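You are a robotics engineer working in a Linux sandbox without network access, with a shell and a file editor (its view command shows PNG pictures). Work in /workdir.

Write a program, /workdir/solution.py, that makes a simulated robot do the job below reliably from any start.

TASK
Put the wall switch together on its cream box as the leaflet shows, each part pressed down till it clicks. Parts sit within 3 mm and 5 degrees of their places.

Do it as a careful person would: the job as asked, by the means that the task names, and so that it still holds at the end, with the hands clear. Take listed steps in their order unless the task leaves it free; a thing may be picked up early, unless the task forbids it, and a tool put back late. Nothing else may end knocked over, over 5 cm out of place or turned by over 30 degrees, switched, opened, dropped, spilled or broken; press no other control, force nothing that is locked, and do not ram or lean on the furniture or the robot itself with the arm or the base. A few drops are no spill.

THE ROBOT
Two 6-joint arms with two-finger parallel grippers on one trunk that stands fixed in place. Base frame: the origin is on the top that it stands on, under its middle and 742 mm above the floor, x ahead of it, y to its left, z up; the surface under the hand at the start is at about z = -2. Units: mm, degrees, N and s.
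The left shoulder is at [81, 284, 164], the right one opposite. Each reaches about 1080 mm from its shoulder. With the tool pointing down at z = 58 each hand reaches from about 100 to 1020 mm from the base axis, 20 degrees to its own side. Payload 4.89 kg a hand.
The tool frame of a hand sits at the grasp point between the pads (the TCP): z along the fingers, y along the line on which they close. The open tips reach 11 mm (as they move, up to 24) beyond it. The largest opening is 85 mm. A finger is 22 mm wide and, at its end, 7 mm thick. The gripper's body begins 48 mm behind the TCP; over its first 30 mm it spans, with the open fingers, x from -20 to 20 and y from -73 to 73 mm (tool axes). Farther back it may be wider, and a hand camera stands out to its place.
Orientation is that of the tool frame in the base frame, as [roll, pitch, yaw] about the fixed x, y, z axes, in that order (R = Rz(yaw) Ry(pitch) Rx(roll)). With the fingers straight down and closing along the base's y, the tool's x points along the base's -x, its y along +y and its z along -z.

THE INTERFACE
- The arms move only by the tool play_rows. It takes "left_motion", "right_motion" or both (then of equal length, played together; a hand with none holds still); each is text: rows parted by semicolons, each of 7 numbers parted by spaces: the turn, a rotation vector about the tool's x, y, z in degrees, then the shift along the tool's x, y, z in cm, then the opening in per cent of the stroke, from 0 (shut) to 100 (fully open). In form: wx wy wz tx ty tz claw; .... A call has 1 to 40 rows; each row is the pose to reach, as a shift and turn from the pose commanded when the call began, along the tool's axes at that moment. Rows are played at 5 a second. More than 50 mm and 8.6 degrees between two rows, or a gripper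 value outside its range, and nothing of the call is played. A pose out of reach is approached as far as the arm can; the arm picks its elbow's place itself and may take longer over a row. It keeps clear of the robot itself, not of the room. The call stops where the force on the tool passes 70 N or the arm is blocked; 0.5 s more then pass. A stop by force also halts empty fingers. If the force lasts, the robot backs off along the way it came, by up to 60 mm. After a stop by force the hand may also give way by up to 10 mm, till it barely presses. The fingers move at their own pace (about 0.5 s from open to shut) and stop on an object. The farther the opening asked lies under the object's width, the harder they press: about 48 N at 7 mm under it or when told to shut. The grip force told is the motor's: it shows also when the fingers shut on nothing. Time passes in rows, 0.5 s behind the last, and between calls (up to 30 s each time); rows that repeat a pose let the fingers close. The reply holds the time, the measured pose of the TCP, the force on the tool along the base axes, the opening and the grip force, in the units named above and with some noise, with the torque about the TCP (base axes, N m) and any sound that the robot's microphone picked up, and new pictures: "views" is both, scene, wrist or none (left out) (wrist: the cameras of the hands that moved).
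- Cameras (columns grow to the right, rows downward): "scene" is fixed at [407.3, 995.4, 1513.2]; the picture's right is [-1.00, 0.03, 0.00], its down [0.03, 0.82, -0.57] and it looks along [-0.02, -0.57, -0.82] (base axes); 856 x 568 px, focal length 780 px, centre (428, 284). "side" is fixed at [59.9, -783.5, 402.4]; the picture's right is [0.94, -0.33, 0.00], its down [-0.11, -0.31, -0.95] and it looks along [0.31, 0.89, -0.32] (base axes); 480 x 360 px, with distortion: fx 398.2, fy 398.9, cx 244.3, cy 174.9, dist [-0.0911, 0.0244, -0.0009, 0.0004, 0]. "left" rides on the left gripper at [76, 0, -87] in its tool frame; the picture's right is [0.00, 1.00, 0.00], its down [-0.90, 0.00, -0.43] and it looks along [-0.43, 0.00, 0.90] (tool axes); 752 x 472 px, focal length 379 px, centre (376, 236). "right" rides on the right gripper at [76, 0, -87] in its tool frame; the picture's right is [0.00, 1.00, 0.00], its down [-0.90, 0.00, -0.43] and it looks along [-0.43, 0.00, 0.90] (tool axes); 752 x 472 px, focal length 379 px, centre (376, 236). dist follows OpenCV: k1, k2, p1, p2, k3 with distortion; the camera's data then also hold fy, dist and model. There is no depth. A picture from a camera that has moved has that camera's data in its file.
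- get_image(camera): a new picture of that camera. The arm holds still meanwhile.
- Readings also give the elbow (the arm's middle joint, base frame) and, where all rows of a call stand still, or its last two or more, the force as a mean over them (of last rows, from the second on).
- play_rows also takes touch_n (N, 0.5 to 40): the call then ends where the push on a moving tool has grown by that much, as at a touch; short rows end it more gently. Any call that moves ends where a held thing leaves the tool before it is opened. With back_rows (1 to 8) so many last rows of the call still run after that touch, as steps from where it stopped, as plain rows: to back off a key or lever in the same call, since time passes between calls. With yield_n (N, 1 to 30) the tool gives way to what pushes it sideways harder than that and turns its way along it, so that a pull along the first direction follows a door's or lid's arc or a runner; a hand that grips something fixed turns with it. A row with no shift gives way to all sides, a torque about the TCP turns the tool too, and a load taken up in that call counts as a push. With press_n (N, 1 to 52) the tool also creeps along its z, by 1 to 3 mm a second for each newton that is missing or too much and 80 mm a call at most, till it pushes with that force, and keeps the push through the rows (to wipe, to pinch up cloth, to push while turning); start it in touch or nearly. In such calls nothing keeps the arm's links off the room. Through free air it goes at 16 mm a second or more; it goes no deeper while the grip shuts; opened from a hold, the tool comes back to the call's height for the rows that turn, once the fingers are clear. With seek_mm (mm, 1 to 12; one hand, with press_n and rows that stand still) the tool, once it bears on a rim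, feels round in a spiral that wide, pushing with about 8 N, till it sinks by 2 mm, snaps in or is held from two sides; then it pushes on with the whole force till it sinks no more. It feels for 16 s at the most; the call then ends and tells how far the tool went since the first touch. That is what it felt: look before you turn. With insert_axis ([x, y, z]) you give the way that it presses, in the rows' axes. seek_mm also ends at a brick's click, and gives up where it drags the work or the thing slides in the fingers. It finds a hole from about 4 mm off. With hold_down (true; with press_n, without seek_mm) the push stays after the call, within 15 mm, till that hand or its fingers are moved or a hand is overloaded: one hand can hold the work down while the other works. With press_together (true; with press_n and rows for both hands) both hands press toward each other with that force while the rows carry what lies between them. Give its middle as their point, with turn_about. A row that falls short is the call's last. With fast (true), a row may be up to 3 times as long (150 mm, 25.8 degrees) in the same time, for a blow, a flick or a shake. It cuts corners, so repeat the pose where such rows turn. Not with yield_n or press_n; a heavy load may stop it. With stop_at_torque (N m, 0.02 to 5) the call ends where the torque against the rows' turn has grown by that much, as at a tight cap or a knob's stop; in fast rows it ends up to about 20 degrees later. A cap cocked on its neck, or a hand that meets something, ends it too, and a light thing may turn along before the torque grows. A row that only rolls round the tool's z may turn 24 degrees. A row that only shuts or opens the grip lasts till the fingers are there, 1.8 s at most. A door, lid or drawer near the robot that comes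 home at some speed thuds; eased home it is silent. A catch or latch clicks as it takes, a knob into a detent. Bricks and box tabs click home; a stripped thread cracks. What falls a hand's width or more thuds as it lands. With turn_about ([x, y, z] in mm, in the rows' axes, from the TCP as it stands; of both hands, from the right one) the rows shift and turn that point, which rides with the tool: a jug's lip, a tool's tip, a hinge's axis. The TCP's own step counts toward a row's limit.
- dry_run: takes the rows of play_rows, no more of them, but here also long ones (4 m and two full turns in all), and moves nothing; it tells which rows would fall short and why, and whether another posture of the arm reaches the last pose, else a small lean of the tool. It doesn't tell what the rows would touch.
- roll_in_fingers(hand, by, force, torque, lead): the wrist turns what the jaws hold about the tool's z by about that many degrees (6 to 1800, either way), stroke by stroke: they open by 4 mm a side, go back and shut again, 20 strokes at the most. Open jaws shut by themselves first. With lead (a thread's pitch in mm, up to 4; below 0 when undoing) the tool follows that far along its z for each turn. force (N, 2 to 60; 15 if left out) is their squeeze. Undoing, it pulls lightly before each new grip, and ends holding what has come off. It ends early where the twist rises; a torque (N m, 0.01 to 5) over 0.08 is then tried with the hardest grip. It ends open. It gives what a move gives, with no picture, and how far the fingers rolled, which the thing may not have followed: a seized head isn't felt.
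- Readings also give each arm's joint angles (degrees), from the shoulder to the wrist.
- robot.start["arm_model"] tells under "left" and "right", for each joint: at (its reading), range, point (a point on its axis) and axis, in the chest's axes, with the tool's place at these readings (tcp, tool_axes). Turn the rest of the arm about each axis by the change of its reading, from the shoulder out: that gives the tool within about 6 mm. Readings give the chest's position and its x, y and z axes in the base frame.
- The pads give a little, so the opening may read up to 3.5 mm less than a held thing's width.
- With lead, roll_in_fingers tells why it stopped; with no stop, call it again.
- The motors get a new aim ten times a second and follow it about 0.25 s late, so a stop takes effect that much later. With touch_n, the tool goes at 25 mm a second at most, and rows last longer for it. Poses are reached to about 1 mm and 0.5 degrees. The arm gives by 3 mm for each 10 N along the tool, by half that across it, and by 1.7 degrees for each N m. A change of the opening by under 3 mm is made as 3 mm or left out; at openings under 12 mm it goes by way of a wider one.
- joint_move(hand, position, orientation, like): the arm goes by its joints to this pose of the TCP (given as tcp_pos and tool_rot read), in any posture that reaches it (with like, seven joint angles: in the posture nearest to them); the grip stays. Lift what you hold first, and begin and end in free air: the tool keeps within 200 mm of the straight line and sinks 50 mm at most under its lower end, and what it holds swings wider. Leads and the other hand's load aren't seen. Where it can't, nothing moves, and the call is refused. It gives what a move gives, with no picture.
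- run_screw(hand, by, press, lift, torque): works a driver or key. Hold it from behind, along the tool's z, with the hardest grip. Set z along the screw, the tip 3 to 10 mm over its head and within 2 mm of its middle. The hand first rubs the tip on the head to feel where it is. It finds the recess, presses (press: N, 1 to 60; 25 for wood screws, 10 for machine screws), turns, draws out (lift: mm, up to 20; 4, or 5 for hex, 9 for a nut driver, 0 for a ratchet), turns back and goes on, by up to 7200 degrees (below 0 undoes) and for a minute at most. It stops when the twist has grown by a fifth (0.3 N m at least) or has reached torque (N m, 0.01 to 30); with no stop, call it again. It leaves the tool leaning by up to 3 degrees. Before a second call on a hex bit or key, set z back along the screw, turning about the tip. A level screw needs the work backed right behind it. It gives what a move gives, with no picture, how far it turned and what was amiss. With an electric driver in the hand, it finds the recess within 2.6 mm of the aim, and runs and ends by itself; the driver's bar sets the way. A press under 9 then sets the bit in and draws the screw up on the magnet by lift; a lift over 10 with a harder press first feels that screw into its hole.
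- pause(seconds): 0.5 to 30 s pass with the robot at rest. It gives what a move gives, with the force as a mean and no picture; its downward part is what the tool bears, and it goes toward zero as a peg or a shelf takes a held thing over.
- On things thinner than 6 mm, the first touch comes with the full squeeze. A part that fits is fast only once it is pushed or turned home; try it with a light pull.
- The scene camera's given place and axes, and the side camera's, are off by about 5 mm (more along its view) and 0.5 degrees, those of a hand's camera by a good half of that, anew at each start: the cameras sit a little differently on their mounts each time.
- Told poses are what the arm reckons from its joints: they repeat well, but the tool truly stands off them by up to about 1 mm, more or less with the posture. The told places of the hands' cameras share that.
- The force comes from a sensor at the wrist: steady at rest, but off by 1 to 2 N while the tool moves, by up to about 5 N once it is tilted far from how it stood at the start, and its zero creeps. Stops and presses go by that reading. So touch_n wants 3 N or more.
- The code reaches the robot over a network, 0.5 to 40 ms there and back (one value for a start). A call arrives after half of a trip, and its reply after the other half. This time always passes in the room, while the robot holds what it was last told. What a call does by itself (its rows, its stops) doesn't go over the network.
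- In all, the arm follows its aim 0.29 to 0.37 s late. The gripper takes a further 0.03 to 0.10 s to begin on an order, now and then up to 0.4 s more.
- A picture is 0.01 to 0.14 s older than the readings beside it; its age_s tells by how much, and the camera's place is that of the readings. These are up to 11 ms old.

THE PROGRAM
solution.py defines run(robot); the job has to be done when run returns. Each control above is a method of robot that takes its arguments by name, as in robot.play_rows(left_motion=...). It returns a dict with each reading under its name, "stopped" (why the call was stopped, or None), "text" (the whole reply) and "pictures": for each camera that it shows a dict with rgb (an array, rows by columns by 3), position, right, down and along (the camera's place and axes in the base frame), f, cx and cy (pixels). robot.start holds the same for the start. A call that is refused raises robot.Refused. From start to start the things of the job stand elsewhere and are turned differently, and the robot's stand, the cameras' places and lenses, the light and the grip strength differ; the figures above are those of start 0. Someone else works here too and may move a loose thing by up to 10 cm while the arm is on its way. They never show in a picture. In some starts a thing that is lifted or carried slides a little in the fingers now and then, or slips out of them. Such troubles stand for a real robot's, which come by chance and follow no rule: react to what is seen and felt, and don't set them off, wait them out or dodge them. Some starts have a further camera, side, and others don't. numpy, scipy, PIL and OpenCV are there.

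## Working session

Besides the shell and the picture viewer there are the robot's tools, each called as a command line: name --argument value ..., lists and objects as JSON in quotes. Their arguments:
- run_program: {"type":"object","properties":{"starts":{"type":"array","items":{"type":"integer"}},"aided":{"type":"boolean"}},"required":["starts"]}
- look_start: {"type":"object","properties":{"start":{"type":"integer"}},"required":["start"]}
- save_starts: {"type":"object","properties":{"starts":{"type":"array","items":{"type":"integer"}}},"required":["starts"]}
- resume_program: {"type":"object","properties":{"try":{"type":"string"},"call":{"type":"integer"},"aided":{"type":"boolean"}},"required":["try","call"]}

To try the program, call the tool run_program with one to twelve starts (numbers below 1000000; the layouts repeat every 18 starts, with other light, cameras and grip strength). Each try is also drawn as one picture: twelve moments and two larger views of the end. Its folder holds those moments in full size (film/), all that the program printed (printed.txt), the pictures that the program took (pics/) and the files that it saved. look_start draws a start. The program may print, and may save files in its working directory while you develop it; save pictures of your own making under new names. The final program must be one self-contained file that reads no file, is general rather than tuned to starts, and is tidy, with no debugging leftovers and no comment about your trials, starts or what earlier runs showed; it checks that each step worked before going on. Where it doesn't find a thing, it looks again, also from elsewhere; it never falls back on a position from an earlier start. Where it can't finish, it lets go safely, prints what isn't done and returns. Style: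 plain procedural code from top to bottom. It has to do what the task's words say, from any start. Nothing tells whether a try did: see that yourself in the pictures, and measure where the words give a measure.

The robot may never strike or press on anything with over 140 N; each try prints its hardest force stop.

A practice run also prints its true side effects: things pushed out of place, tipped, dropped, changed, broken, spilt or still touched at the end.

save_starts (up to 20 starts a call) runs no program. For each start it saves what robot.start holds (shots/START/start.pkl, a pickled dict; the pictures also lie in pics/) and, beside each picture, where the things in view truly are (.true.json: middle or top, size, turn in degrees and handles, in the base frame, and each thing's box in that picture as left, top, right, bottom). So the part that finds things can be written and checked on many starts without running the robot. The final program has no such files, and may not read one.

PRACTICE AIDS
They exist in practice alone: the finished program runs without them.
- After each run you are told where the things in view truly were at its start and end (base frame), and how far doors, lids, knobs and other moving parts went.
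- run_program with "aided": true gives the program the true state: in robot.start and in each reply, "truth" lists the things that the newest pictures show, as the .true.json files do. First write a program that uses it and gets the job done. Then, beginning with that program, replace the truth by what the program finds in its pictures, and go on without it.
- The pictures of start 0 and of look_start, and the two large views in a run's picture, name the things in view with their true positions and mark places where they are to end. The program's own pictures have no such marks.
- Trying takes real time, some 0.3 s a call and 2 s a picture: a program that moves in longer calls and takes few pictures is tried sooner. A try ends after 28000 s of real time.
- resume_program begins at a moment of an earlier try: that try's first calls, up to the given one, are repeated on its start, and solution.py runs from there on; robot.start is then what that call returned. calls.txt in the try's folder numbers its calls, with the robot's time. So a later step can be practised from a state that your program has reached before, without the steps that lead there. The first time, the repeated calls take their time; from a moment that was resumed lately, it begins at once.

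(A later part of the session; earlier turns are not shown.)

```bash
cd /workdir && cat dev/src/10_geometry.py dev/src/20_shapes.py dev/src/40_arm.py
```

```text
"""Puts the wall switch together: frame, two mechanisms, outlet, two rockers, cover.

Lengths are in mm, angles in degrees, poses are 4 x 4 matrices in the base frame.
"""
import contextlib
import functools
import itertools

import cv2
import numpy as np
from scipy.spatial.transform import Rotation

# ---------------------------------------------------------------- geometry

UP = np.array([0.0, 0.0, 1.0])
SIDES = (1, -1)
inv = np.linalg.inv
norm = np.linalg.norm


def pose(turn=(0, 0, 0), at=(0, 0, 0)):
    """A pose from a rotation (vector or matrix) and a position."""
    turn = np.asarray(turn, float)
    result = np.eye(4)
    result[:3, :3] = turn if turn.ndim == 2 else cv2.Rodrigues(np.radians(turn))[0]
    result[:3, 3] = at
    return result


def yawed(angle, at=(0, 0, 0)):
    return pose((0, 0, angle), at)


def shifted(place, by):
    return pose(at=by) @ place


def apply(place, points):
    return np.asarray(points, float) @ place[:3, :3].T + place[:3, 3]


def turn_of(place):
    return Rotation.from_matrix(place[:3, :3]).as_rotvec(degrees=True)


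def yaw_of(place):
    return np.degrees(np.arctan2(place[1, 0], place[0, 0]))


def angle_between(a, b):
    return np.degrees(np.arccos(np.clip(np.dot(a, b), -1, 1)))


def apart(a, b):
    """Distance and angle between two poses."""
    cosine = (np.sum(a[:3, :3] * b[:3, :3]) - 1) / 2
    return norm(a[:3, 3] - b[:3, 3]), np.degrees(np.arccos(np.clip(cosine, -1, 1)))


def remoteness(a, b):
    """How far apart two poses of a hand are, a degree counting as 2 mm."""
    return np.dot(apart(a, b), (1, 2))


def line(start, end, step=40.0, turn_step=8.0):
    """Poses along the straight way from start (left out) to end."""
    distance, angle = apart(start, end)
    count = max(1, int(np.ceil(max(distance / step, angle / turn_step))))
    turn, shift = turn_of(inv(start) @ end), end[:3, 3] - start[:3, 3]
    return [shifted(start @ pose(turn * k / count), shift * k / count) for k in range(1, count + 1)]


def grid(*axes):
    return np.array(list(itertools.product(*axes)), float)


def block(size_x, size_y, low, high, x=0.0, y=0.0):
    """An upright cuboid as its two extreme corners."""
    return [(x - size_x / 2, y - size_y / 2, low), (x + size_x / 2, y + size_y / 2, high)]


def block_skin(corners, spacing):
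    """Points spread over a cuboid's surface."""
    low, high = np.array(corners, float)
    points = grid(*[np.linspace(a, b, int(np.ceil((b - a) / spacing)) + 1) for a, b in zip(low, high)])
    return points[(np.isclose(points, low) | np.isclose(points, high)).any(1)]


# ---------------------------------------------------------------- shapes of the things

def outline(size_x, size_y, z, cut=1.0, x=0.0, y=0.0):
    """The four sides of a level rectangle, each shortened by cut at both ends."""
    a, b = size_x / 2, size_y / 2
    return ([[(x - a + cut, y + s * b, z), (x + a - cut, y + s * b, z)] for s in SIDES]
            + [[(x + s * a, y - b + cut, z), (x + s * a, y + b - cut, z)] for s in SIDES])


def cage(size_x, size_y, low, high):
    """The twelve edges of a cuboid."""
    posts = [[(x, y, low + 1), (x, y, high - 1)] for x, y in grid(SIDES, SIDES) * (size_x / 2, size_y / 2)]
    return outline(size_x, size_y, low) + outline(size_x, size_y, high) + posts


def ring(outer_x, outer_y, inner_x, inner_y, low, high):
    """Four cuboids round a rectangular hole."""
    return ([block((outer_x - inner_x) / 2, outer_y, low, high, x=s * (outer_x + inner_x) / 4) for s in SIDES]
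            + [block(outer_x, (outer_y - inner_y) / 2, low, high, y=s * (outer_y + inner_y) / 4) for s in SIDES])


def terminals(z):
    """The edges of the three square terminals on either side of a module."""
    squares = [outline(4.3, 4.3, 10 * s, 0.4, z, y) for s in SIDES for y in (-11, 0, 11)]
    return [[point[::-1] for point in side] for square in squares for side in square]


def ray_hits(points, toward, blocks, grow, start=0.0, end=1.0):
    """Whether each stretch from points + start * toward to points + end * toward meets one of the cuboids."""
    blocks = np.asarray(blocks, float)
    margin = np.maximum(grow, -0.4 * (blocks[:, 1] - blocks[:, 0]))
    toward = np.where(np.abs(toward) < 1e-9, 1e-9, toward).reshape(-1, 1, 3)
    first = (blocks[:, 0] - margin - points[:, None]) / toward
    second = (blocks[:, 1] + margin - points[:, None]) / toward
    enter, leave = np.minimum(first, second).max(2), np.maximum(first, second).min(2)
    return ((enter < leave) & (leave > start) & (enter < end)).any(1)


def thinned(items, count):
    return items[np.random.default_rng(0).permutation(len(items))[:count]]


def sphere(count):
    """Evenly spread directions."""
    height = 1 - (2 * np.arange(count) + 1) / count
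    angle, radius = 2.39996 * np.arange(count), np.sqrt(1 - height ** 2)
    return np.column_stack([radius * np.cos(angle), radius * np.sin(angle), height])


DIRECTIONS = sphere(400)
RAILS = ([(4, 44, 5, x, -18) for x in (106, 124, 161, 179)] + [(10, 85, 7, x, -5) for x in (240, 310)])
SOCKET = [(0, 17.9), (8.5, 13), (8.5, -13), (0, -17.9), (-8.5, -13), (-8.5, 13), (0, 17.9)]

# For each kind of thing: its colour, the cuboids it is made of, and the edges that a camera sees on it.
DRAWINGS = {
    "board": ("teal",
              [block(690, 110, -8, 0)] + ring(142.2, 98.6, 118, 74, 0, 10)
              + [block(width, length, 0, top, x, y) for width, length, top, x, y in RAILS],
              outline(690, 108, 0, 10) + outline(142.2, 98.6, 10)
              + [side for width, length, top, x, y in RAILS for side in outline(width, length, top, 1, x, y)]),
    "leaflet": ("white", [block(420, 297, -5, 0, y=148.5)], outline(420, 297, 0, 3, y=148.5)),
    "box": (None, ring(116, 72, 78.5, 54.5, -36, 0) + [block(116, 72, -36, -33)],
            outline(116, 72, 0, 7) + outline(78.5, 54.5, 0)),
    "frame": ("black",
              ring(104, 58, 70.6, 45.7, 6.2, 8) + ring(76.4, 52.4, 70.6, 45.7, -7.5, 7)
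              + [block(1.4, 47, -7.5, 7.5, x=12 * s) for s in SIDES],
              outline(103.9, 57.8, 7.7, 5) + outline(70.6, 45.7, 8) + outline(76.4, 52.4, -7, 2)
              + outline(70.6, 41, -7, 2)
              + [[(x, -20, z), (x, 20, z)] for x in (-12.7, -11.3, 11.3, 12.7) for z in (-7.2, 7.5)]),
    "mechanism": ("grey", [block(19, 38, -16, -3), block(22, 45, -4, 10)] + ring(22, 45, 12, 24, 8, 15.8),
                  cage(19.1, 37.7, -15.9, -3.9) + cage(21.7, 44.5, -3.8, 15.6) + outline(21.8, 44.6, 9.6)
                  + outline(12.7, 24.6, 15.6) + outline(7, 10, 9.8) + terminals(-10.7)),
    "outlet": ("white", [block(19, 38, -19.5, -7), block(22, 45, -7.8, 19.3)],
               cage(19.3, 37.8, -19.7, -7.8) + cage(21.8, 44.8, -7.7, 18.8) + terminals(-14.4)
               + [[(*a, 19.5), (*b, 19.5)] for a, b in zip(SOCKET, SOCKET[1:])]),
    "rocker": ("white", [block(12, 23, -6.5, 0), block(22, 45, -0.5, 6.2)],
               cage(22, 44.8, -0.7, 5.2) + outline(20.1, 43.1, 6.5)
               + [side for s in SIDES for side in outline(8, 1.4, 6.5, 0.4, y=16 * s)]),
    "cover": ("white", ring(118, 74.2, 71.3, 45.8, -1.5, 5.8) + ring(118.4, 74.6, 114, 70, -6, 0),
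              outline(118, 74.2, 5.5, 7) + outline(118.5, 74.6, -5.2, 7) + outline(71.3, 45.8, 5.5, 2)
              + outline(71.3, 45.8, -1.5, 2)),
}


def make_shape(colour, blocks, lines):
    """Sample points on, in and just round a thing, and from which directions each of them counts."""
    blocks, lines = np.array(blocks, float), np.array(lines, float)
    middle = (lines.max((0, 1)) + lines.min((0, 1))) / 2
    radius = norm(lines - middle, axis=2).max()
    edges = []
    for a, b in lines:
        count = max(2, int(norm(b - a) / (1 + radius / 100)))
        edges += [(a + (b - a) * (k + 0.5) / count, (b - a) / norm(b - a)) for k in range(count)]
    edges, gap = np.array(edges), 2.2 + radius / 80
    inset = np.minimum(gap, 0.45 * (blocks[:, 1] - blocks[:, 0]))
    inside = np.vstack([block_skin((low + by, high - by), gap * 1.2) for (low, high), by in zip(blocks, inset)])
    rim = np.vstack([block_skin((low - gap, high + gap), gap * 1.2) for low, high in blocks])
    few, inside, rim = thinned(edges, 260), thinned(inside, 90), thinned(rim, 700)
    clear = np.array([~ray_hits(rim, toward, blocks, gap / 2, -1e4, 1e4) for toward in DIRECTIONS])
    useful = np.argsort(-clear.sum(0))[:110]
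    shown = np.array([~ray_hits(few[:, 0], toward, blocks, -0.6, 0, 1e4) for toward in DIRECTIONS])
    return {"colour": colour, "blocks": blocks, "lines": lines, "middle": middle, "radius": radius,
            "edges": edges, "along": few[:, 1].astype(np.float32),
            "corners": np.vstack([block_skin(corners, 1e4) for corners in blocks]),
            "skin": np.vstack([block_skin(corners, 4 + radius / 15) for corners in blocks]),
            "samples": np.vstack([few[:, 0], inside, rim[useful]]).astype(np.float32),
            "splits": np.cumsum([0, len(few), len(inside)]),
            "counts": np.hstack([shown, np.ones((len(DIRECTIONS), len(inside))), clear[:, useful]]).astype(np.float32)}


def fingertip(width):
    """How far the fingertips reach beyond the TCP at an opening."""
    return np.sqrt(57.15 ** 2 - (width / 2 - 5.3) ** 2) - 32.8


def hand_blocks(width):
    """The gripper with its camera as cuboids in the tool frame, the fingers first."""
    tip = fingertip(width)
    finger = [(22, 0, 6.5, tip - 38, tip - 2.5), (17, 0, 6.5, tip - 4, tip), (15, 6.5, 10.5, tip - 40, tip - 6.5),
              (15, 10.5, 13.5, tip - 40, tip - 12), (15, 0, 15, tip - 56, tip - 38), (15, 15, 21, tip - 58, tip - 42),
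              (27, 19, 34, tip - 62, tip - 44), (36, 0, 14, -88, tip - 50), (27, 19, 66 - 0.4 * width, -95, tip - 60)]
    fingers = [block(across, outer - inner, low, high, y=s * (width + inner + outer) / 2)
               for across, inner, outer, low, high in finger for s in SIDES]
    return fingers + [block(39, 86, -96, -50), block(76, 76, -150, -94), block(27, 42, -124, -80, x=-44),
                      block(36, 16, -128, -98, x=48), block(44, 36, -122, -78, x=83)]


SHAPES = {kind: make_shape(*drawing) for kind, drawing in DRAWINGS.items()}

# The robot's fixed parts: the plates under the arms, and the foot, plate and post of the mast between them.
STAND = [(np.eye(4), [block(202, 194, -12, 1, 60, 420 * s) for s in SIDES]
          + [block(110, 62, -12, 50), block(62, 110, -12, 50), block(90, 90, -12, 86), block(146, 56, 82, 108)]),
         (pose((0, -15, 0), (0, 0, 100)), [block(40, 40, 0, 900)])]
# ---------------------------------------------------------------- the arms

HANDS = {"left": 1, "right": -1}
OTHER = {"left": "right", "right": "left"}
SHOULDER = np.array([60.0, 420.0, 164.0])
UPPER_ARM, FOREARM, WRIST_ASIDE, WRIST_LINK, TOOL_LENGTH = 425.0, 392.0, 134.0, 100.0, 242.1
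JOINT_LOW = np.array([-120, -85, 12, -50, 22, -170])
JOINT_HIGH = np.array([130, 100, 156, 235, 158, 170])
PARKED = np.array([55.0, -38, 88, 50, 90, 55])
DOWN = pose((0, 180, 0))
OPEN = 85.2


def arm_axes(hand, heading):
    """The arm's pivot, the level direction it points in, and the direction of its offset."""
    side = HANDS[hand]
    cos, sin = np.cos(heading), np.sin(heading)
    return SHOULDER * (1, side, 1), np.array([cos, -side * sin, 0]), np.array([-sin, -side * cos, 0])


def arm_forward(hand, joints):
    """The tool's pose at these joint angles, and the links as (start, end, radius)."""
    q = np.radians(joints)
    pivot, ahead, aside = arm_axes(hand, q[0])
    elbow = pivot + UPPER_ARM * (np.sin(q[1]) * ahead + np.cos(q[1]) * UP)
    wrist = elbow + FOREARM * (np.sin(q[1] + q[2]) * ahead + np.cos(q[1] + q[2]) * UP)
    dip = q[1] + q[2] - q[3]
    link = np.cos(dip) * ahead - np.sin(dip) * UP
    tool_z = np.cos(q[4]) * aside - np.sin(q[4]) * (np.sin(dip) * ahead + np.cos(dip) * UP)
    tool_x = -np.cos(q[5]) * link + HANDS[hand] * np.sin(q[5]) * np.cross(tool_z, link)
    bend = wrist + WRIST_ASIDE * aside
    flange = bend + WRIST_LINK * link
    tool = pose(np.column_stack([tool_x, np.cross(tool_z, tool_x), tool_z]), flange + TOOL_LENGTH * tool_z)
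    links = [(pivot - 120 * UP, pivot + 10 * UP, 68), (pivot, pivot + 160 * aside, 68),
             (pivot + 138 * aside, elbow + 138 * aside, 58), (elbow + 172 * aside, elbow, 64),
             (elbow, wrist, 46), (wrist - 10 * aside, bend, 48), (bend - 15 * link, flange, 48),
             (flange - 20 * tool_z, flange + 130 * tool_z, 44)]
    return tool, links


def arm_inverse(hand, tool):
    """The joint angles for a tool pose, elbow up, or None if it is out of easy reach."""
    side = HANDS[hand]
    tool_x, tool_z = tool[:3, 0], tool[:3, 2]
    flange = tool[:3, 3] - TOOL_LENGTH * tool_z - SHOULDER * (1, side, 1)
    radius = np.hypot(flange[0], flange[1])
    if radius < WRIST_ASIDE + 20:
        return None
    heading = np.arctan2(-side * flange[1], flange[0]) - np.arcsin(WRIST_ASIDE / radius)
    _, ahead, aside = arm_axes(hand, heading)
    dip = np.arctan2(-tool_z @ ahead, -tool_z[2])
    link = np.cos(dip) * ahead - np.sin(dip) * UP
    wrist = flange - WRIST_LINK * link
    out, height = wrist @ ahead, wrist[2]
    cosine = (out ** 2 + height ** 2 - UPPER_ARM ** 2 - FOREARM ** 2) / (2 * UPPER_ARM * FOREARM)
    if abs(cosine) > 1:
        return None
    elbow = np.arccos(cosine)
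    lift = np.arctan2(out, height) - np.arctan2(FOREARM * np.sin(elbow), UPPER_ARM + FOREARM * cosine)
    roll = np.arctan2(-side * tool[:3, 1] @ link, -tool_x @ link)
    joints = np.degrees([heading, lift, elbow, lift + elbow - dip, np.arccos(tool_z @ aside), roll])
    return joints if ((joints > JOINT_LOW) & (joints < JOINT_HIGH)).all() else None


def swing(hand, start, end):
    """Tool poses along the way on which all joints turn evenly from start to end."""
    count = int(np.abs((end - start) * (1, 1, 1, 0.5, 0.5, 0.25)).max()) + 2
    fine = [arm_forward(hand, start + (end - start) * k / count)[0] for k in range(count + 1)]
    poses = [fine[0]]
    for before, here in zip(fine[1:], fine[2:]):
        distance, angle = apart(poses[-1], here)
        if distance > 44 or angle > 8:
            poses.append(before)
    return poses[1:] + [fine[-1]]


def tool_pose(reading, hand):
    turn = Rotation.from_euler("xyz", reading[hand + "_tool_rot"], degrees=True)
    return pose(turn.as_matrix(), reading[hand + "_tcp_pos"])


def joints_of(reading, hand):
    return np.delete(reading[hand + "_joint angles"], 2)
```

```bash
cd /workdir && cat dev/src/50_vision.py dev/src/60_finding.py
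```

```text
# ---------------------------------------------------------------- seeing

# How well a brightness, relative to the bench round it, suits each colour of plastic.
TONES = {"white": ((-0.7, -0.2, 0.2), (0, 0.5, 1)),
         "grey": ((-1.0, -0.45, 0.12, 0.42), (0.2, 1, 1, 0)),
         "black": ((-0.35, 0.25), (1, 0))}


def ramp(values, zero, one):
    return np.clip((values - zero) / (one - zero), 0, 1)


def smooth(image, sigma):
    return cv2.GaussianBlur(image, (0, 0), sigma)


def pixels(view, points):
    """Where points, given in the camera's frame, lie in its picture."""
    return points[..., :2] / np.maximum(points[..., 2:], 1) * view["f"] + view["centre"]


def sample(image, spots):
    """The image's values at a two-dimensional array of spots; zero outside it."""
    return cv2.remap(image, spots.astype(np.float32), None, cv2.INTER_LINEAR)


def share_seen(view, points):
    """What share of these points, given in the base frame, a view has in plain sight."""
    return sample(view["free"], pixels(view, apply(inv(view["place"]), [points]))).mean()


def chroma(rgb):
    light = np.log(smooth(rgb.astype(np.float32), 1.0) + 6)
    return light[..., ::2] - light[..., 1:2]


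def strokes(image):
    """Thin edges, each pixel holding its strength times the cosine and sine of twice its direction."""
    along_x, along_y = (cv2.Sobel(image, -1, dx, 1 - dx, scale=1 / 8) for dx in (1, 0))
    xx, yy, xy = (np.einsum("ijk,ijk->ij", a, b) for a, b in ((along_x,) * 2, (along_y,) * 2, (along_x, along_y)))
    strength, twice = np.sqrt(np.hypot(xx - yy, 2 * xy)), np.arctan2(2 * xy, xx - yy)
    spots = np.dstack(np.meshgrid(*(np.arange(size, dtype=np.float32) for size in strength.shape[::-1])))
    across = np.dstack([np.cos(twice / 2), np.sin(twice / 2)])
    crest = (strength >= sample(strength, spots + across)) & (strength > sample(strength, spots - across))
    return -np.dstack([np.cos(twice), np.sin(twice)]) * (crest * ramp(strength, 0.02, 0.08))[..., None]


def plain_view(picture, mount):
    """A picture prepared for matching edges."""
    axes = Rotation.from_matrix(np.column_stack([picture[axis] for axis in ("right", "down", "along")]))
    image = smooth(picture["rgb"].astype(np.float32), 0.6)
    return {"place": pose(axes.as_matrix(), picture["position"]) @ mount, "f": np.float32(picture["f"]),
            "centre": np.float32([picture["cx"] - 0.5, picture["cy"] - 0.5]), "image": image,
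            "strokes": strokes(np.log(image + 25)), "free": np.ones(image.shape[:2], np.uint8)}


def learn_colours(pictures):
    """The hues that one camera gives to colourless things, the board and the bench, and the board's darkness."""
    hues = np.vstack([chroma(picture["rgb"])[::6, ::6].reshape(-1, 2) for picture in pictures])
    light = np.log(np.concatenate([picture["rgb"][::6, ::6, 1].ravel() for picture in pictures]) + 15.0)
    centres = np.array([(-0.03, 0.0), (-0.36, 0.0), np.percentile(hues, (70, 30), axis=0).diagonal()])
    for _ in range(6):
        nearest = norm(hues[:, None] - centres, axis=2).argmin(1)
        centres = np.array([np.median(hues[nearest == k], axis=0) if (nearest == k).any() else centres[k]
                            for k in range(3)])
    darker = np.median(light[nearest == 2]) - np.median(light[nearest == 1]) if (nearest == 1).any() else 0.4
    return centres, darker


def add_colours(view, picture, centres, darker):
    """Adds maps of what is teal, what is colourless, and how bright each spot is for the light it lies in."""
    shares = (chroma(picture["rgb"]) - np.float32(centres[0])) @ np.float32(inv(centres[1:] - centres[0]))
    teal, wood = ramp(shares[..., 0], 0.35, 0.6), ramp(shares[..., 1], 0.2, 0.4)
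    light = np.log(view["image"][..., 1] + 15)
    bench = teal + ramp(shares[..., 1], 0.6, 0.8)
    sums = np.dstack([bench * (light + np.float32(darker) * (teal - 0.5)), bench])
    sums = smooth(cv2.resize(sums, None, fx=1 / 8, fy=1 / 8, interpolation=cv2.INTER_AREA), 5)
    sums += 0.01 * sums.mean((0, 1)) + 1e-9
    view.update(teal=teal, colourless=(1 - teal) * (1 - wood),
                tone=light - cv2.resize(sums[..., 0] / sums[..., 1], light.shape[::-1]))


def colour_map(view, colour):
    if colour in TONES:
        return view["colourless"] * np.interp(view["tone"], *TONES[colour]).astype(np.float32)
    return view[colour] if colour else np.zeros(view["free"].shape, np.float32)


def hulls(place, blocks):
    """Cuboids as clouds of points in the base frame."""
    return [apply(place, block_skin(corners, 40)) for corners in blocks]


def without(views, clouds, margin=1):
    """The views with all that these convex clouds of points cover taken out of account."""
    result = []
    for view in views:
        free, to_camera = view["free"].copy(), inv(view["place"])
        for cloud in clouds:
            points = apply(to_camera, cloud)
            points = points[points[:, 2] > 15]
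            if len(points) > 2:
                hull = cv2.convexHull(np.rint(pixels(view, points)).astype(np.int32))
                cv2.fillConvexPoly(free, hull, 0)
                cv2.polylines(free, [hull], True, 0, 2 * margin + 1)
        result.append({**view, "free": free})
    return result


def layered(views, colour, blur):
    """The views, each with an image that holds its edges and one colour, blurred, and what is in sight."""
    result = []
    for view in views:
        edges = smooth(view["strokes"], blur) * np.float32(2.5 * blur)
        edges /= np.maximum(1, np.hypot(edges[..., :1], edges[..., 1:]))
        free = view["free"].astype(np.float32)
        layers = np.dstack([edges, smooth(colour_map(view, colour), blur / 2), free]) * free[..., None]
        result.append({**view, "layers": layers})
    return result


def in_sight(shape, view, seen):
    """Which of these poses, given in the camera's frame, put the thing at least partly into the picture."""
    middle = seen[:, :3, :3] @ shape["middle"] + seen[:, :3, 3]
    return (np.abs(middle[:, :2]) < middle[:, 2:] * view["centre"] / view["f"] + shape["radius"]).all(1)


def rate(shape, views, places, whole=False):
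    """How well the layered views show a thing at each pose, from 0 to 1; with whole, most of it must be in sight."""
    hits, weights = np.zeros((2, len(places), 3))
    share = np.zeros(len(places))
    edges = shape["splits"][1]
    for view in views:
        seen = (inv(view["place"]) @ places).astype(np.float32)
        rows = np.flatnonzero(in_sight(shape, view, seen))
        if not len(rows):
            continue
        turns, shifts = seen[rows, :3, :3].transpose(0, 2, 1), seen[rows, :3, 3]
        eyes = -np.einsum("nij,nj->ni", turns, shifts) - shape["middle"]
        points, along = shape["samples"] @ turns + shifts[:, None], shape["along"] @ turns
        values = sample(view["layers"], pixels(view, points))
        weight = shape["counts"][np.argmax(eyes @ DIRECTIONS.T, axis=1)] * values[..., 3]
        depthward = along[..., 2] / np.maximum(points[:, :edges, 2], 1)
        x, y = (along[..., k] - points[:, :edges, k] * depthward for k in (0, 1))
        length = np.hypot(x, y) + 1e-6
        found = values[..., 2]
        found[:, :edges] = (values[:, :edges, 0] * (x * x - y * y) + values[:, :edges, 1] * 2 * x * y) / length ** 2
        weight[:, :edges] *= length
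        hits[rows] += np.add.reduceat(found * weight, shape["splits"], axis=1)
        weights[rows] += np.add.reduceat(weight, shape["splits"], axis=1)
        share[rows] = np.maximum(share[rows], values[..., 3].mean(1))
    on_edge, inside, rim = (hits / (weights + 0.15 * np.add.reduceat(shape["counts"].mean(0), shape["splits"]))).T
    scores = 0.6 * on_edge + 0.4 * (inside - rim) if shape["colour"] else on_edge
    return scores * ramp(share, 0.1, 0.7) if whole else scores


def nudged(places, steps):
    """Poses turned about their own origins by the first three numbers of a step and shifted by the rest."""
    result = np.array(np.broadcast_to(places, (len(steps), 4, 4)))
    result[:, :3, :3] = Rotation.from_rotvec(steps[:, :3], degrees=True).as_matrix() @ result[:, :3, :3]
    result[:, :3, 3] += steps[:, 3:]
    return result


def nearest_edges(view, spots, across, reach):
    """How far along across the nearest clear edge lies from each spot, and how clear it is."""
    offsets = np.arange(-reach - 1, reach + 1.01, 0.5)
    track = spots[:, None] + offsets[:, None] * across[:, None]
    profile = sum(sample(view["image"], track + k * across[:, None, ::-1] * (1, -1)) for k in (-1.5, 0, 1.5)) / 3
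    slope = norm(profile[:, 2:] - profile[:, :-2], axis=2) / (profile.mean((1, 2))[:, None] + 25)
    before, here, after, offsets = slope[:, :-2], slope[:, 1:-1], slope[:, 2:], offsets[2:-2]
    merit = (here > before) * (here >= after) * np.minimum(here, 0.25) ** 0.7 * np.exp(-1.4 * (offsets / reach) ** 2)
    best = np.arange(len(spots)), merit.argmax(1)
    between = (before[best] - after[best]) / np.minimum(before[best] - 2 * here[best] + after[best], -1e-6)
    return offsets[best[1]] + np.clip(between, -1, 1) / 4, (merit[best] > 0) * ramp(here[best], 0.025, 0.1)


def fit(shape, views, place, spread, reaches=(5, 4, 3, 2, 2)):
    """Draws a pose onto the edges in the views; spread tells how freely it may turn and shift."""
    total, start = np.zeros(6), place
    firmness = np.maximum(spread, 1e-3) ** -2.0
    for reach in reaches:
        rows = []
        for view in views:
            seen = inv(view["place"]) @ place
            points = apply(seen, shape["edges"][:, 0])
            shown = np.flatnonzero(sample(view["free"], pixels(view, points)[None])[0] * (points[:, 2] > 15))
            own = shape["edges"][shown, 0]
            shown = shown[~ray_hits(own, inv(seen)[:3, 3] - own, shape["blocks"], -0.6)]
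            if len(shown) < 5:
                continue
            points = points[shown]
            spots = pixels(view, points)
            along = pixels(view, points + shape["edges"][shown, 1] @ seen[:3, :3].T) - spots
            across = along[:, ::-1] * (1, -1) / (norm(along, axis=1, keepdims=True) + 1e-9)
            depthward = -np.sum(across * points[:, :2], axis=1) / points[:, 2]
            pull = np.column_stack([across, depthward]) * view["f"] / points[:, 2:] @ view["place"][:3, :3].T
            twist = np.radians(np.cross(shape["edges"][shown, 0] @ place[:3, :3].T, pull))
            rows.append(np.column_stack([twist, pull, *nearest_edges(view, spots, across, reach)]))
        if not rows:
            break
        rows, step = np.vstack(rows), np.zeros(6)
        effect, offset, clear = rows[:, :6], rows[:, 6], rows[:, 7]
        for share in (0.6, 0.6, 0.25, 0.25, 0.25):
            weight = clear / (1 + ((offset - effect @ step) / (share * reach)) ** 2) ** 2 / 2
            step = np.linalg.solve(effect.T * weight @ effect + np.diag(firmness),
                                   effect.T @ (weight * offset) - firmness * total)
        total += step
        place = nudged(start, total[None])[0]
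    return place


def distinct(shape, places, scores, count):
    """The best poses, leaving out those that fill nearly the same room as a better one."""
    chosen, outlines = [], np.zeros((0, len(shape["corners"]), 3))
    for place in places[np.argsort(-scores)[:20 * count]]:
        twins = [apply(place @ yawed(angle), shape["corners"]) for angle in (0, 180)]
        if all((np.abs(outlines - twin).max((1, 2)) > 3).all() for twin in twins):
            chosen.append(place)
            outlines = np.vstack([outlines, twins[:1]])
        if len(chosen) == count:
            break
    return np.array(chosen)


def search(shape, views, starts, spread, blur=3.0, count=40, whole=False):
    """The pose near any of the starts at which the views show a thing best, and how well they do."""
    random, spread, places = np.random.default_rng(0), np.array(spread, float), np.array(starts)
    views = [view for view in views if in_sight(shape, view, inv(view["place"]) @ places).any()]
    coarse, fine = layered(views, shape["colour"], blur), layered(views, shape["colour"], 1.0)
    places = distinct(shape, places, rate(shape, coarse, places, whole), count)
    for scale in (1, 1, 0.6, 0.35):
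        steps = random.normal(size=(len(places), 30, 6)) * spread * scale
        steps[:, 0] = 0
        trials = nudged(np.repeat(places, 30, axis=0), steps.reshape(-1, 6))
        scores = rate(shape, coarse, trials, whole).reshape(-1, 30)
        places, scores = trials[30 * np.arange(len(places)) + scores.argmax(1)], scores.max(1)
    places = np.array([fit(shape, views, place, spread) for place in distinct(shape, places, scores, count // 5 + 1)])
    best = places[rate(shape, fine, places, whole).argmax()]
    places = np.array([fit(shape, views, best, spread, (2, 2))]
                      + [fit(shape, views, place, spread) for place in nudged(best, random.normal(size=(4, 6)) * spread / 2)])
    scores = rate(shape, fine, places, whole)
    return places[scores.argmax()], scores.max()


def find_mount(pictures, tool):
    """How a camera truly sits against its told place, from where it sees the pads of its open fingers."""
    views = [plain_view(picture, np.eye(4)) for picture in pictures]
    face, tip = OPEN / 2, 10.4
    pad = np.array([[(-11, 0, -30), (-11, 0, -4)], [(-7, 0, 0), (7, 0, 0)], [(11, 1, -3.3), (11, 6, -3.3)],
                    [(11, 6.43, -36), (11, 6.43, -4)], [(11, 1.31, -36), (11, 1.31, -4)],
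                    [(11, 2, -37.6), (11, 6.5, -37.6)]]) + (0, face, tip)
    lines = apply(inv(views[-1]["place"]) @ tool, np.vstack([pad, pad * (1, -1, 1)]))
    shifts = grid(*[np.arange(-12.5, 12.6, 1.25)] * 3)
    place, score = search(make_shape(None, [block(1, 1, -9, -8)], lines),
                          [{**view, "place": np.eye(4)} for view in views],
                          [pose(at=shift) for shift in shifts], (0.25, 0.25, 0.25, 0.7, 0.7, 0.7))
    return inv(place), score


# ---------------------------------------------------------------- finding the things

# The ways each part may come to rest, as turns from upright; the likelier ones are named more often.
MODULE_RESTS = [(0, 0, 0)] * 2 + [(0, 90, 0)] * 4 + [(90, 0, 0), (180, 0, 0)]
RESTS = {"cover": [(0, 0, 0)], "frame": [(0, 0, 0)], "outlet": MODULE_RESTS, "mechanism": MODULE_RESTS,
         "rocker": [(0, 0, 0)] * 3 + [(0, 35, 0), (25, 0, 0), (0, 90, 0), (180, 0, 0)]}
SURE = 0.5


def link_cloud(start, end, radius):
    """Points round a link of an arm."""
    return (np.linspace(start, end, 8)[:, None] + (radius + 4) * DIRECTIONS[::8]).reshape(-1, 3)


def make_view(job, hand, reading):
    """A hand camera's picture, calibrated, with its colours sorted and the robot itself blanked out."""
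    picture = reading["pictures"][hand]
    view = plain_view(picture, job["mount"][hand])
    add_colours(view, picture, *job["colours"][hand])
    clouds = hulls(tool_pose(reading, hand), hand_blocks(reading[hand + "_gripper_width"])[:-4])
    clouds += [cloud for place, blocks in STAND for cloud in hulls(place, blocks)]
    clouds += [link_cloud(*link) for arm in HANDS for link in arm_forward(arm, joints_of(reading, arm))[1]]
    return without([view], clouds)[0]


def clouds_of(things):
    return [cloud for kind, place in things for cloud in hulls(place, SHAPES[kind]["blocks"])]


def built(job):
    """The box and the parts that sit in it."""
    return [("box", job["box"])] + [(kind, job["box"] @ seat) for kind, seat in job["done"]]


def assembly(job):
    """The shape of the box with the parts that are in it so far."""
    pieces = [("box", pose())] + job["done"]
    blocks, lines = (np.vstack([DRAWINGS[kind][k] + seat[:3, 3] for kind, seat in pieces]) for k in (1, 2))
    return make_shape(None, blocks, lines[~ray_hits(lines.mean(1), UP, blocks, -0.6, 0, 1e4)])


def singled_out(job, views, part=None):
    """The views without the leaflet, its stand, the edges of the assembly and all known loose parts but one."""
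    stand = apply(job["leaflet"] @ pose((-60, 0, 0)), block_skin(block(424, 200, -6, 0, y=100), 40))
    clouds = clouds_of((other["kind"], other["place"]) for other in job["loose"] if other is not part)
    clouds += [np.vstack(clouds_of([("leaflet", job["leaflet"])]) + [stand])]
    clouds += [np.linspace(*apply(job["box"], ends), 3) for ends in assembly(job)["lines"] if ends[:, 2].min() > -1]
    return without(views, clouds)


def off_box(job, views):
    """The views without the box, its nest and what is built into it."""
    return without(views, clouds_of(built(job)) + hulls(job["board"], SHAPES["board"]["blocks"][1:5]))


def beside_box(job, points):
    """How far outside the outline of the box these points lie."""
    return (np.abs(apply(inv(job["box"]), points)[..., :2]) - (58, 36)).max(-1)


def scattered(place, spread, count):
    """Poses spread evenly, by so much either way, round one."""
    return nudged(place, np.random.default_rng(0).uniform(-1, 1, (count, 6)) * spread)


def find_board(views):
    starts = scattered(yawed(-90, (220, -20, 3)), (0, 0, 28, 100, 190, 8), 12000)
    rough = search(SHAPES["board"], views, starts, (0, 0, 1, 4, 8, 3), 8)[0]
    return search(SHAPES["board"], views, scattered(rough, (0, 0, 1, 4, 20, 6), 2000), (0, 0, 0.3, 2, 2, 2))


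def find_leaflet(job, views):
    foot = yawed(-90, (370, -20, job["bench"] + 5.5)) @ pose((60, 0, 0))
    rough = search(SHAPES["leaflet"], views, scattered(foot, (0, 0, 35, 110, 220, 0), 9000), (0, 0, 1, 4, 8, 0), 8)[0]
    return search(SHAPES["leaflet"], views, scattered(rough, (0, 0, 1, 5, 20, 0), 1000), (0, 0, 0.3, 2, 2, 0))


def darkness(views, place, marks, beside):
    """How much darker marks on a part's face are than points beside them; None if no view shows them."""
    found = []
    for view in views:
        seen = inv(view["place"]) @ place
        eye = inv(seen)[:3, 3] - marks[0]
        where = pixels(view, apply(seen, [marks, beside]))
        if eye[2] > 0.45 * norm(eye) and sample(view["free"], where).all():
            dark, light = sample(view["image"], where)[..., 0].mean(1)
            found.append(np.log((light + 10) / (dark + 10)))
    return max(found, key=abs) if found else None


def right_way_round(kind, views, place):
    """Settles by a part's marks what its outline leaves open: the outlet's side, the rocker's face."""
    if kind == "outlet":
        middle_hole = grid((1.9, 2.5), (-0.6, 0.6), [19.5])
        if (darkness(views, place, middle_hole, middle_hole * (-1, 1, 1)) or 0) < 0:
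            return place @ yawed(180)
    if kind == "rocker":
        faces = [place, place @ pose((180, 0, 0), (0, 0, 5))]
        upper, lower = sorted(faces, key=lambda face: -face[2, 2])
        dashes = darkness(views, upper, grid((-2, 0, 2), (-16, 16), [6.5]), grid((-2, 0, 2), (-13, 13), [6.5]))
        return place if dashes is None else upper if dashes > 0.035 else lower
    return place


def small_steps(kind):
    """A spread of turns and shifts that move a part's corners by a couple of mm."""
    return np.array([150 / SHAPES[kind]["radius"]] * 3 + [2] * 3)


def likely_spots(shape, views, xs, ys, z, count):
    """Spots drawn from a level grid, mostly where the views show a thing's colour."""
    spots, sums = grid(xs, ys, [z]), np.zeros((len(xs), len(ys), 2), np.float32)
    for view in views:
        where = pixels(view, apply(inv(view["place"]), spots)).reshape(len(xs), len(ys), 2)
        sums += sample(np.dstack([colour_map(view, shape["colour"]) * view["free"], view["free"]]), where)
    odds = smooth(sums[..., 0] / (sums[..., 1] + 0.3), shape["radius"] / 9).ravel().astype(float) ** 3 + 1e-12
    return spots[np.random.default_rng(0).choice(len(spots), count, p=odds / odds.sum())]


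def hunt(kind, views, spots, tilt, last_seen):
    """The pose, resting on any of the spots, at which the views best show a part, and how well they do."""
    shape, random, count = SHAPES[kind], np.random.default_rng(1), len(spots)
    rests = np.array([pose(turn) for turn in RESTS[kind]])[random.integers(len(RESTS[kind]), size=count)]
    starts = nudged(rests, random.normal(size=(count, 6)) * (tilt, tilt, 0, 0, 0, 0) * small_steps(kind))
    starts = nudged(starts, random.uniform(-180, 180, (count, 6)) * (0, 0, 1, 0, 0, 0))
    starts[:, :3, 3] = spots - np.outer((starts[:, 2, :3] @ shape["corners"].T).min(1), UP)
    if last_seen is not None:
        starts = np.concatenate([starts, [last_seen], scattered(last_seen, 1.5 * small_steps(kind), 500)])
    place, score = search(shape, views, starts, small_steps(kind), 3 if last_seen is None else 4, count // 150, True)
    return right_way_round(kind, views, place), score


def locate(job, kind, views, last_seen=None):
    """The best match for a part on the bench or, failing that, on the box or leaning against it."""
    shape, (x, y, z), random = SHAPES[kind], job["box"][:3, 3], np.random.default_rng(2)
    bare = off_box(job, views)
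    spots = likely_spots(shape, bare, np.arange(-70, 560, 3), np.arange(-600, 600, 3), job["bench"] + 20, 6000)
    spots[:, 2] = job["bench"] + random.uniform(0, 9, len(spots))
    place, score = hunt(kind, bare, spots, 1.3, last_seen)
    if score > SURE and beside_box(job, place[:3, 3]) > shape["radius"] + 10:
        return place, score
    spots = likely_spots(shape, views, np.arange(x - 90, x + 90, 3), np.arange(y - 110, y + 110, 3), z, 24000)
    over = beside_box(job, spots) < random.uniform(-15, 15, len(spots))
    spots[:, 2] += np.where(over, random.uniform(-15, 18, len(spots)), random.uniform(-44, -20, len(spots)))
    other_place, other_score = hunt(kind, views, spots, 3.5, last_seen)
    return (other_place, other_score) if other_score > score else (place, score)
```

```bash
cd /workdir && cat dev/src/70_planning.py
```

```text
# ---------------------------------------------------------------- planning

# Where each part can be gripped: the axis that the fingers close along, and the piece between them.
# A part is put in by the first of its grips; the others serve to turn it or to fetch it out of a tight spot.
GRIPS = {"frame": [(0, block(25.4, 34, -7.5, 7.5))],
         "mechanism": [(1, block(22, 45, -4, 16)), (0, block(22, 45, -4, 16)), (2, block(19, 38, -16, 16))],
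         "outlet": [(1, block(22, 45, -7.8, 19.5)), (0, block(22, 45, -7.8, 19.5)), (2, block(19, 38, -19.5, 19.5))],
         "rocker": [(1, block(22, 44.8, -0.5, 6.5)), (0, block(22, 44.8, -0.5, 6.5))],
         "cover": [(1, block(104, 74.6, -6, 6.5))] + [(1, block(56, 14.4, -1.5, 6.5, y=30 * s)) for s in SIDES]
         + [(0, block(23.4, 32, -1.5, 6.5, x=47.3 * s)) for s in SIDES]}
DEPTHS = {"frame": (9, 6), "mechanism": (8, 12, 16, 20), "outlet": (8, 12, 16, 20), "rocker": (4, 5.5, 8, 12),
          "cover": (5, 8)}
SKEWS = (0, -9, 9, -17, 17)
BERTH = 30.0  # the robot keeps its fingers about this far from the bases and shoulders of its arms


def make_solids(bodies, links=()):
    """Cuboids and round links, packed for measuring distances."""
    rows = [(apply(place, (low + high) / 2), place[:3, :3], (high - low) / 2, 0)
            for place, blocks in bodies for low, high in np.array(blocks, float)]
    rows += [((start + end) / 2, np.linalg.svd([end - start])[2].T, (norm(end - start) / 2, 0, 0), radius)
             for start, end, radius in links]
    return [np.array(column, float) for column in zip(*rows)]


def distances(solids, points):
    """The signed distance of each solid from each point."""
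    centres, turns, halves, radii = solids
    beyond = np.abs((points - centres[:, None]) @ turns) - halves[:, None]
    return norm(np.maximum(beyond, 0), axis=2) + np.minimum(beyond.max(2), 0) - radii[:, None]


def touches(solids, points, margin):
    """Whether any of the points comes within margin of a solid."""
    middle = points.mean(0, keepdims=True)
    near = distances(solids, middle)[:, 0] < norm(points - middle, axis=1).max() + margin
    return near.any() and distances([column[near] for column in solids], points).min() < margin


def surroundings(job, other_joints, hand, leaving_out=None):
    """All that one arm must keep clear of. Until the things are found, it keeps well above them."""
    bodies = STAND + [(np.eye(4), [block(600, 3000, 740, 1500, x=680)]
                       + [block(1500, 500, -50, 290, y=890 * s) for s in SIDES])]
    if job["box"] is None:
        bodies += [(np.eye(4), [block(3000, 3000, -50, 110), block(600, 3000, 0, 270, x=640)])]
    else:
        things = [("board", job["board"]), ("leaflet", job["leaflet"])] + built(job)
        things += [(part["kind"], part["place"]) for part in job["loose"] if part is not leaving_out]
        bodies += [(place, SHAPES[kind]["blocks"]) for kind, place in things]
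        bodies += [(np.eye(4), [block(3000, 3000, -200, job["bench"])]),
                   (job["leaflet"], [block(420, 220, -170, 0, y=110)])]
    parked, links = arm_forward(OTHER[hand], other_joints)
    return make_solids(bodies + [(parked, [block(165, 150, -150, 25, x=24)])], links)


@functools.lru_cache(maxsize=None)
def hand_points(width):
    """Points on the hand in groups, each with the room it gets beyond that asked for the fingertips."""
    blocks = hand_blocks(width)
    groups = [(blocks[0:8:2], 3.5, 0), (blocks[1:8:2], 3.5, 0), (blocks[8:-5], 10, 2), (blocks[-5:], 14, 5)]
    return [(np.vstack([block_skin(corners, spacing) for corners in group]), extra) for group, spacing, extra in groups]


def hand_clear(solids, tool, width, margin):
    return not any(touches(solids, apply(tool, points), margin + extra) for points, extra in hand_points(round(width)))


def posture(job, hand, tool):
    """The joint angles for a tool pose, or None if it is out of reach or like one that the hand failed to get to."""
    if any(remoteness(tool, refused) < 40 for refused in job["refused"][hand]):
        return None
    return arm_inverse(hand, tool)


def is_clear(job, solids, hand, tool, width, margin, load=None):
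    """Whether the arm can stand at this pose, with the points of load in its hand, and touch nothing."""
    joints = posture(job, hand, tool)
    if joints is None or not hand_clear(solids, tool, width, margin):
        return False
    links = arm_forward(hand, joints)[1]
    own = make_solids([], links[:5])
    shoulders = make_solids([], links[:2] + arm_forward(OTHER[hand], PARKED)[1][:2])
    if any(touches(shoulders, apply(tool, points), BERTH) for points, _ in hand_points(round(width))[:3]):
        return False
    if load is not None and any(touches(group, apply(tool, load), margin) for group in (solids, own)):
        return False
    return hand_clear(own, tool, width, 0) and not any(
        touches(solids, np.linspace(start, end, 8), radius + 8) for start, end, radius in links[3:])


@functools.lru_cache(maxsize=None)
def grasps_of(kind):
    """Ways to hold a part: the tool's pose in the part's frame, the width, the area held, and if fit to put it in."""
    result = []
    for number, (axis, corners) in enumerate(GRIPS[kind]):
        low, high = np.array(corners, float)
        face = grid(*[[0] if k == axis else np.arange(0.25, high[k] - low[k], 0.5) - (high[k] - low[k]) / 2
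                      for k in range(3)])
        closing, width = np.eye(3)[axis], high[axis] - low[axis]
        asides = (0, -10, 10, -22, 22, -36, 36) if kind == "cover" else (0, -4, 4, -9, 9, -15, 15)
        for angle, depth, aside in itertools.product(range(0, 360, 10), DEPTHS[kind], asides):
            ahead = pose(closing * angle)[:3, :3] @ ((1, 0, 0) if axis == 2 else -UP)
            across = np.cross(closing, ahead)
            tips = ahead * ((face @ ahead).min() - 0.25 + depth) + across * aside
            area = 0.25 * np.sum(((face - tips) @ ahead < 0) & (np.abs((face - tips) @ across) < 10))
            if area >= 60:
                tool = pose(np.column_stack([across, closing, ahead]), (low + high) / 2 + tips - ahead * fingertip(width))
                final = number == 0 and angle == 0 and depth <= 12 and abs(aside) <= asides[2]
                flaw = 4000 / area + abs(aside) * (3 if final else 0.5) + 25 * bool(number)
                for skew, turn in itertools.product(SKEWS if aside == 0 or kind == "rocker" else [0], (0, 180)):
                    askew = pose(at=fingertip(width) * UP) @ pose((skew, 0, 0)) @ yawed(turn, -fingertip(width) * UP)
                    result.append({"tool": tool @ askew, "width": width, "flaw": flaw + 4 * abs(skew),
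                                   "final": final and not skew})
    return result


def lean_of(tool):
    return angle_between(tool[:3, 2], -UP)


def strain(joints, before):
    """How awkward a posture is, and how far from the one before."""
    return (max(0, joints[2] - 145) + max(0, abs(joints[4] - 90) - 50) + max(0, abs(joints[5]) - 150)
            + np.abs(joints - before).max() / 12)


def backed_off(tool, by):
    """A pose above a grasp, reached by sliding in the plane of the pads."""
    way = UP - tool[:3, 1] * tool[2, 1]
    return shifted(tool, by * way / norm(way))


def can_reach_in(job, solids, hand, tool, width, margin):
    """Whether open fingers can get from above to a grasp, or away from it."""
    return all(is_clear(job, solids, hand, backed_off(tool, by), width, margin) for by in (0, 55, 7, 16, 30))


def picks(job, part, place, gap, final, rest=None):
    """The ways to pick a part up at place, best first; with rest, those that also let it be laid down that way."""
    options = []
    for grasp in grasps_of(part["kind"]):
        tool = place @ grasp["tool"]
        leans = np.array([lean_of(tool), 0 if rest is None else lean_of(rest @ grasp["tool"])])
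        if leans.max() < 64 and (grasp["final"] or not final):
            for hand in HANDS:
                joints = posture(job, hand, tool)
                if joints is not None:
                    cost = grasp["flaw"] + np.sum(leans ** 2) / 40 + strain(joints, joints_of(job["reading"], hand))
                    options.append((cost + 8 * (hand != job["hand"]), hand, grasp))
    others = {hand: surroundings(job, PARKED, hand, part) for hand in HANDS}
    itself = make_solids([(place, SHAPES[part["kind"]]["blocks"])])
    for _, hand, grasp in sorted(options, key=lambda option: option[0]):
        tool, opening = place @ grasp["tool"], min(OPEN, grasp["width"] + 2 * gap)
        if (hand_clear(others[hand], tool, grasp["width"], gap / 3) and hand_clear(itself, tool, opening, 1.5)
                and can_reach_in(job, others[hand], hand, tool, opening, gap / 3)):
            yield {**grasp, "hand": hand, "opening": opening}


def seat_for(job, part, hold, seat):
    """The pose of a part in its seat, whichever way round this hold can put it there; else None."""
    hand, solids = hold["hand"], surroundings(job, PARKED, hold["hand"], part)
    options = []
    for turn in (0,) if part["kind"] == "outlet" else (0, 180):
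        place = job["box"] @ seat @ yawed(turn)
        tool = shifted(place @ hold["tool"], 2 * UP)
        if can_reach_in(job, solids, hand, tool, min(OPEN, hold["width"] + 8), 0):
            options.append((strain(posture(job, hand, tool), joints_of(job["reading"], hand)), turn))
    return seat @ yawed(min(options)[1]) if options else None


def free_places(job, part, rest):
    """Poses on open, level ground where a part can be laid down in this attitude."""
    corners = apply(rest, SHAPES[part["kind"]]["corners"])
    spots = grid(np.arange(90, 440, 15), np.arange(-360, 361, 15), [job["bench"] + 4])
    off_board = (np.abs(apply(inv(job["board"]), spots)[:, :2]) - (345, 55)).max(1)
    size = np.abs(corners[:, :2]).max()
    solids = surroundings(job, PARKED, "left", part)
    walls = [column[solids[2][:, 0] < 340] for column in solids]
    room = distances(walls, spots + 8 * UP).min(0) - size
    cost = norm(spots - part["place"][:3, 3], axis=1) / 8 + np.maximum(0, 55 - room)
    cost[(room < 22) | ((off_board > -27) & (off_board < size + 10))] = np.inf
    spots[:, 2] = job["bench"] + 8 * (off_board < 0) - corners[:, 2].min()
    result = []
    while np.isfinite(cost.min()) and len(result) < 250:
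        best = cost.argmin()
        result += [(cost[best], yawed(yaw, spots[best]) @ rest) for yaw in range(0, 360, 20)]
        cost[norm(spots - spots[best], axis=1) < 50] = np.inf
    return result


def lay_downs(job, part, hold, places):
    """Those of the places at which this hold can lay a part down and let go, best first."""
    hand, solids = hold["hand"], surroundings(job, PARKED, hold["hand"], part)
    opening, before = min(OPEN, hold["width"] + 12), arm_inverse(hand, part["place"] @ hold["tool"])
    options = []
    for cost, place in places:
        joints = posture(job, hand, place @ hold["tool"])
        if joints is not None:
            options.append((cost + 2 * strain(joints, joints if before is None else before), place))
    for _, place in sorted(options, key=lambda option: option[0])[:60]:
        tool = place @ hold["tool"]
        if hand_clear(solids, tool, hold["width"], 2) and can_reach_in(job, solids, hand, tool, opening, 2):
            yield place


def plan(job, part, place, seat, moves=2, gaps=(6, 3)):
    """How to pick a part up at place, and where to take it: its seat, or else a place from which that gets easier.

    The hold that is returned has that pose under "seat" or, if the part has to be laid down first, under "via".
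    """
    for gap in gaps:
        for hold in picks(job, part, place, gap, True):
            way_round = seat_for(job, part, hold, seat)
            if way_round is not None:
                return {**hold, "seat": way_round}
    turns = [(0, 0, 0)] + [(0, 90 * s, 0) for s in SIDES if moves > 1 and (0, 90, 0) in RESTS[part["kind"]]]
    for turn, gap in itertools.product(turns if moves else [], gaps):
        places = free_places(job, part, pose(turn))
        for hold in itertools.islice(picks(job, part, place, gap, False, pose(turn)), 25):
            for via in itertools.islice(lay_downs(job, part, hold, places), 4):
                if plan(job, part, via, seat, 1 if any(turn) else 0, gaps[:1]):
                    return {**hold, "via": via}
    return None
```

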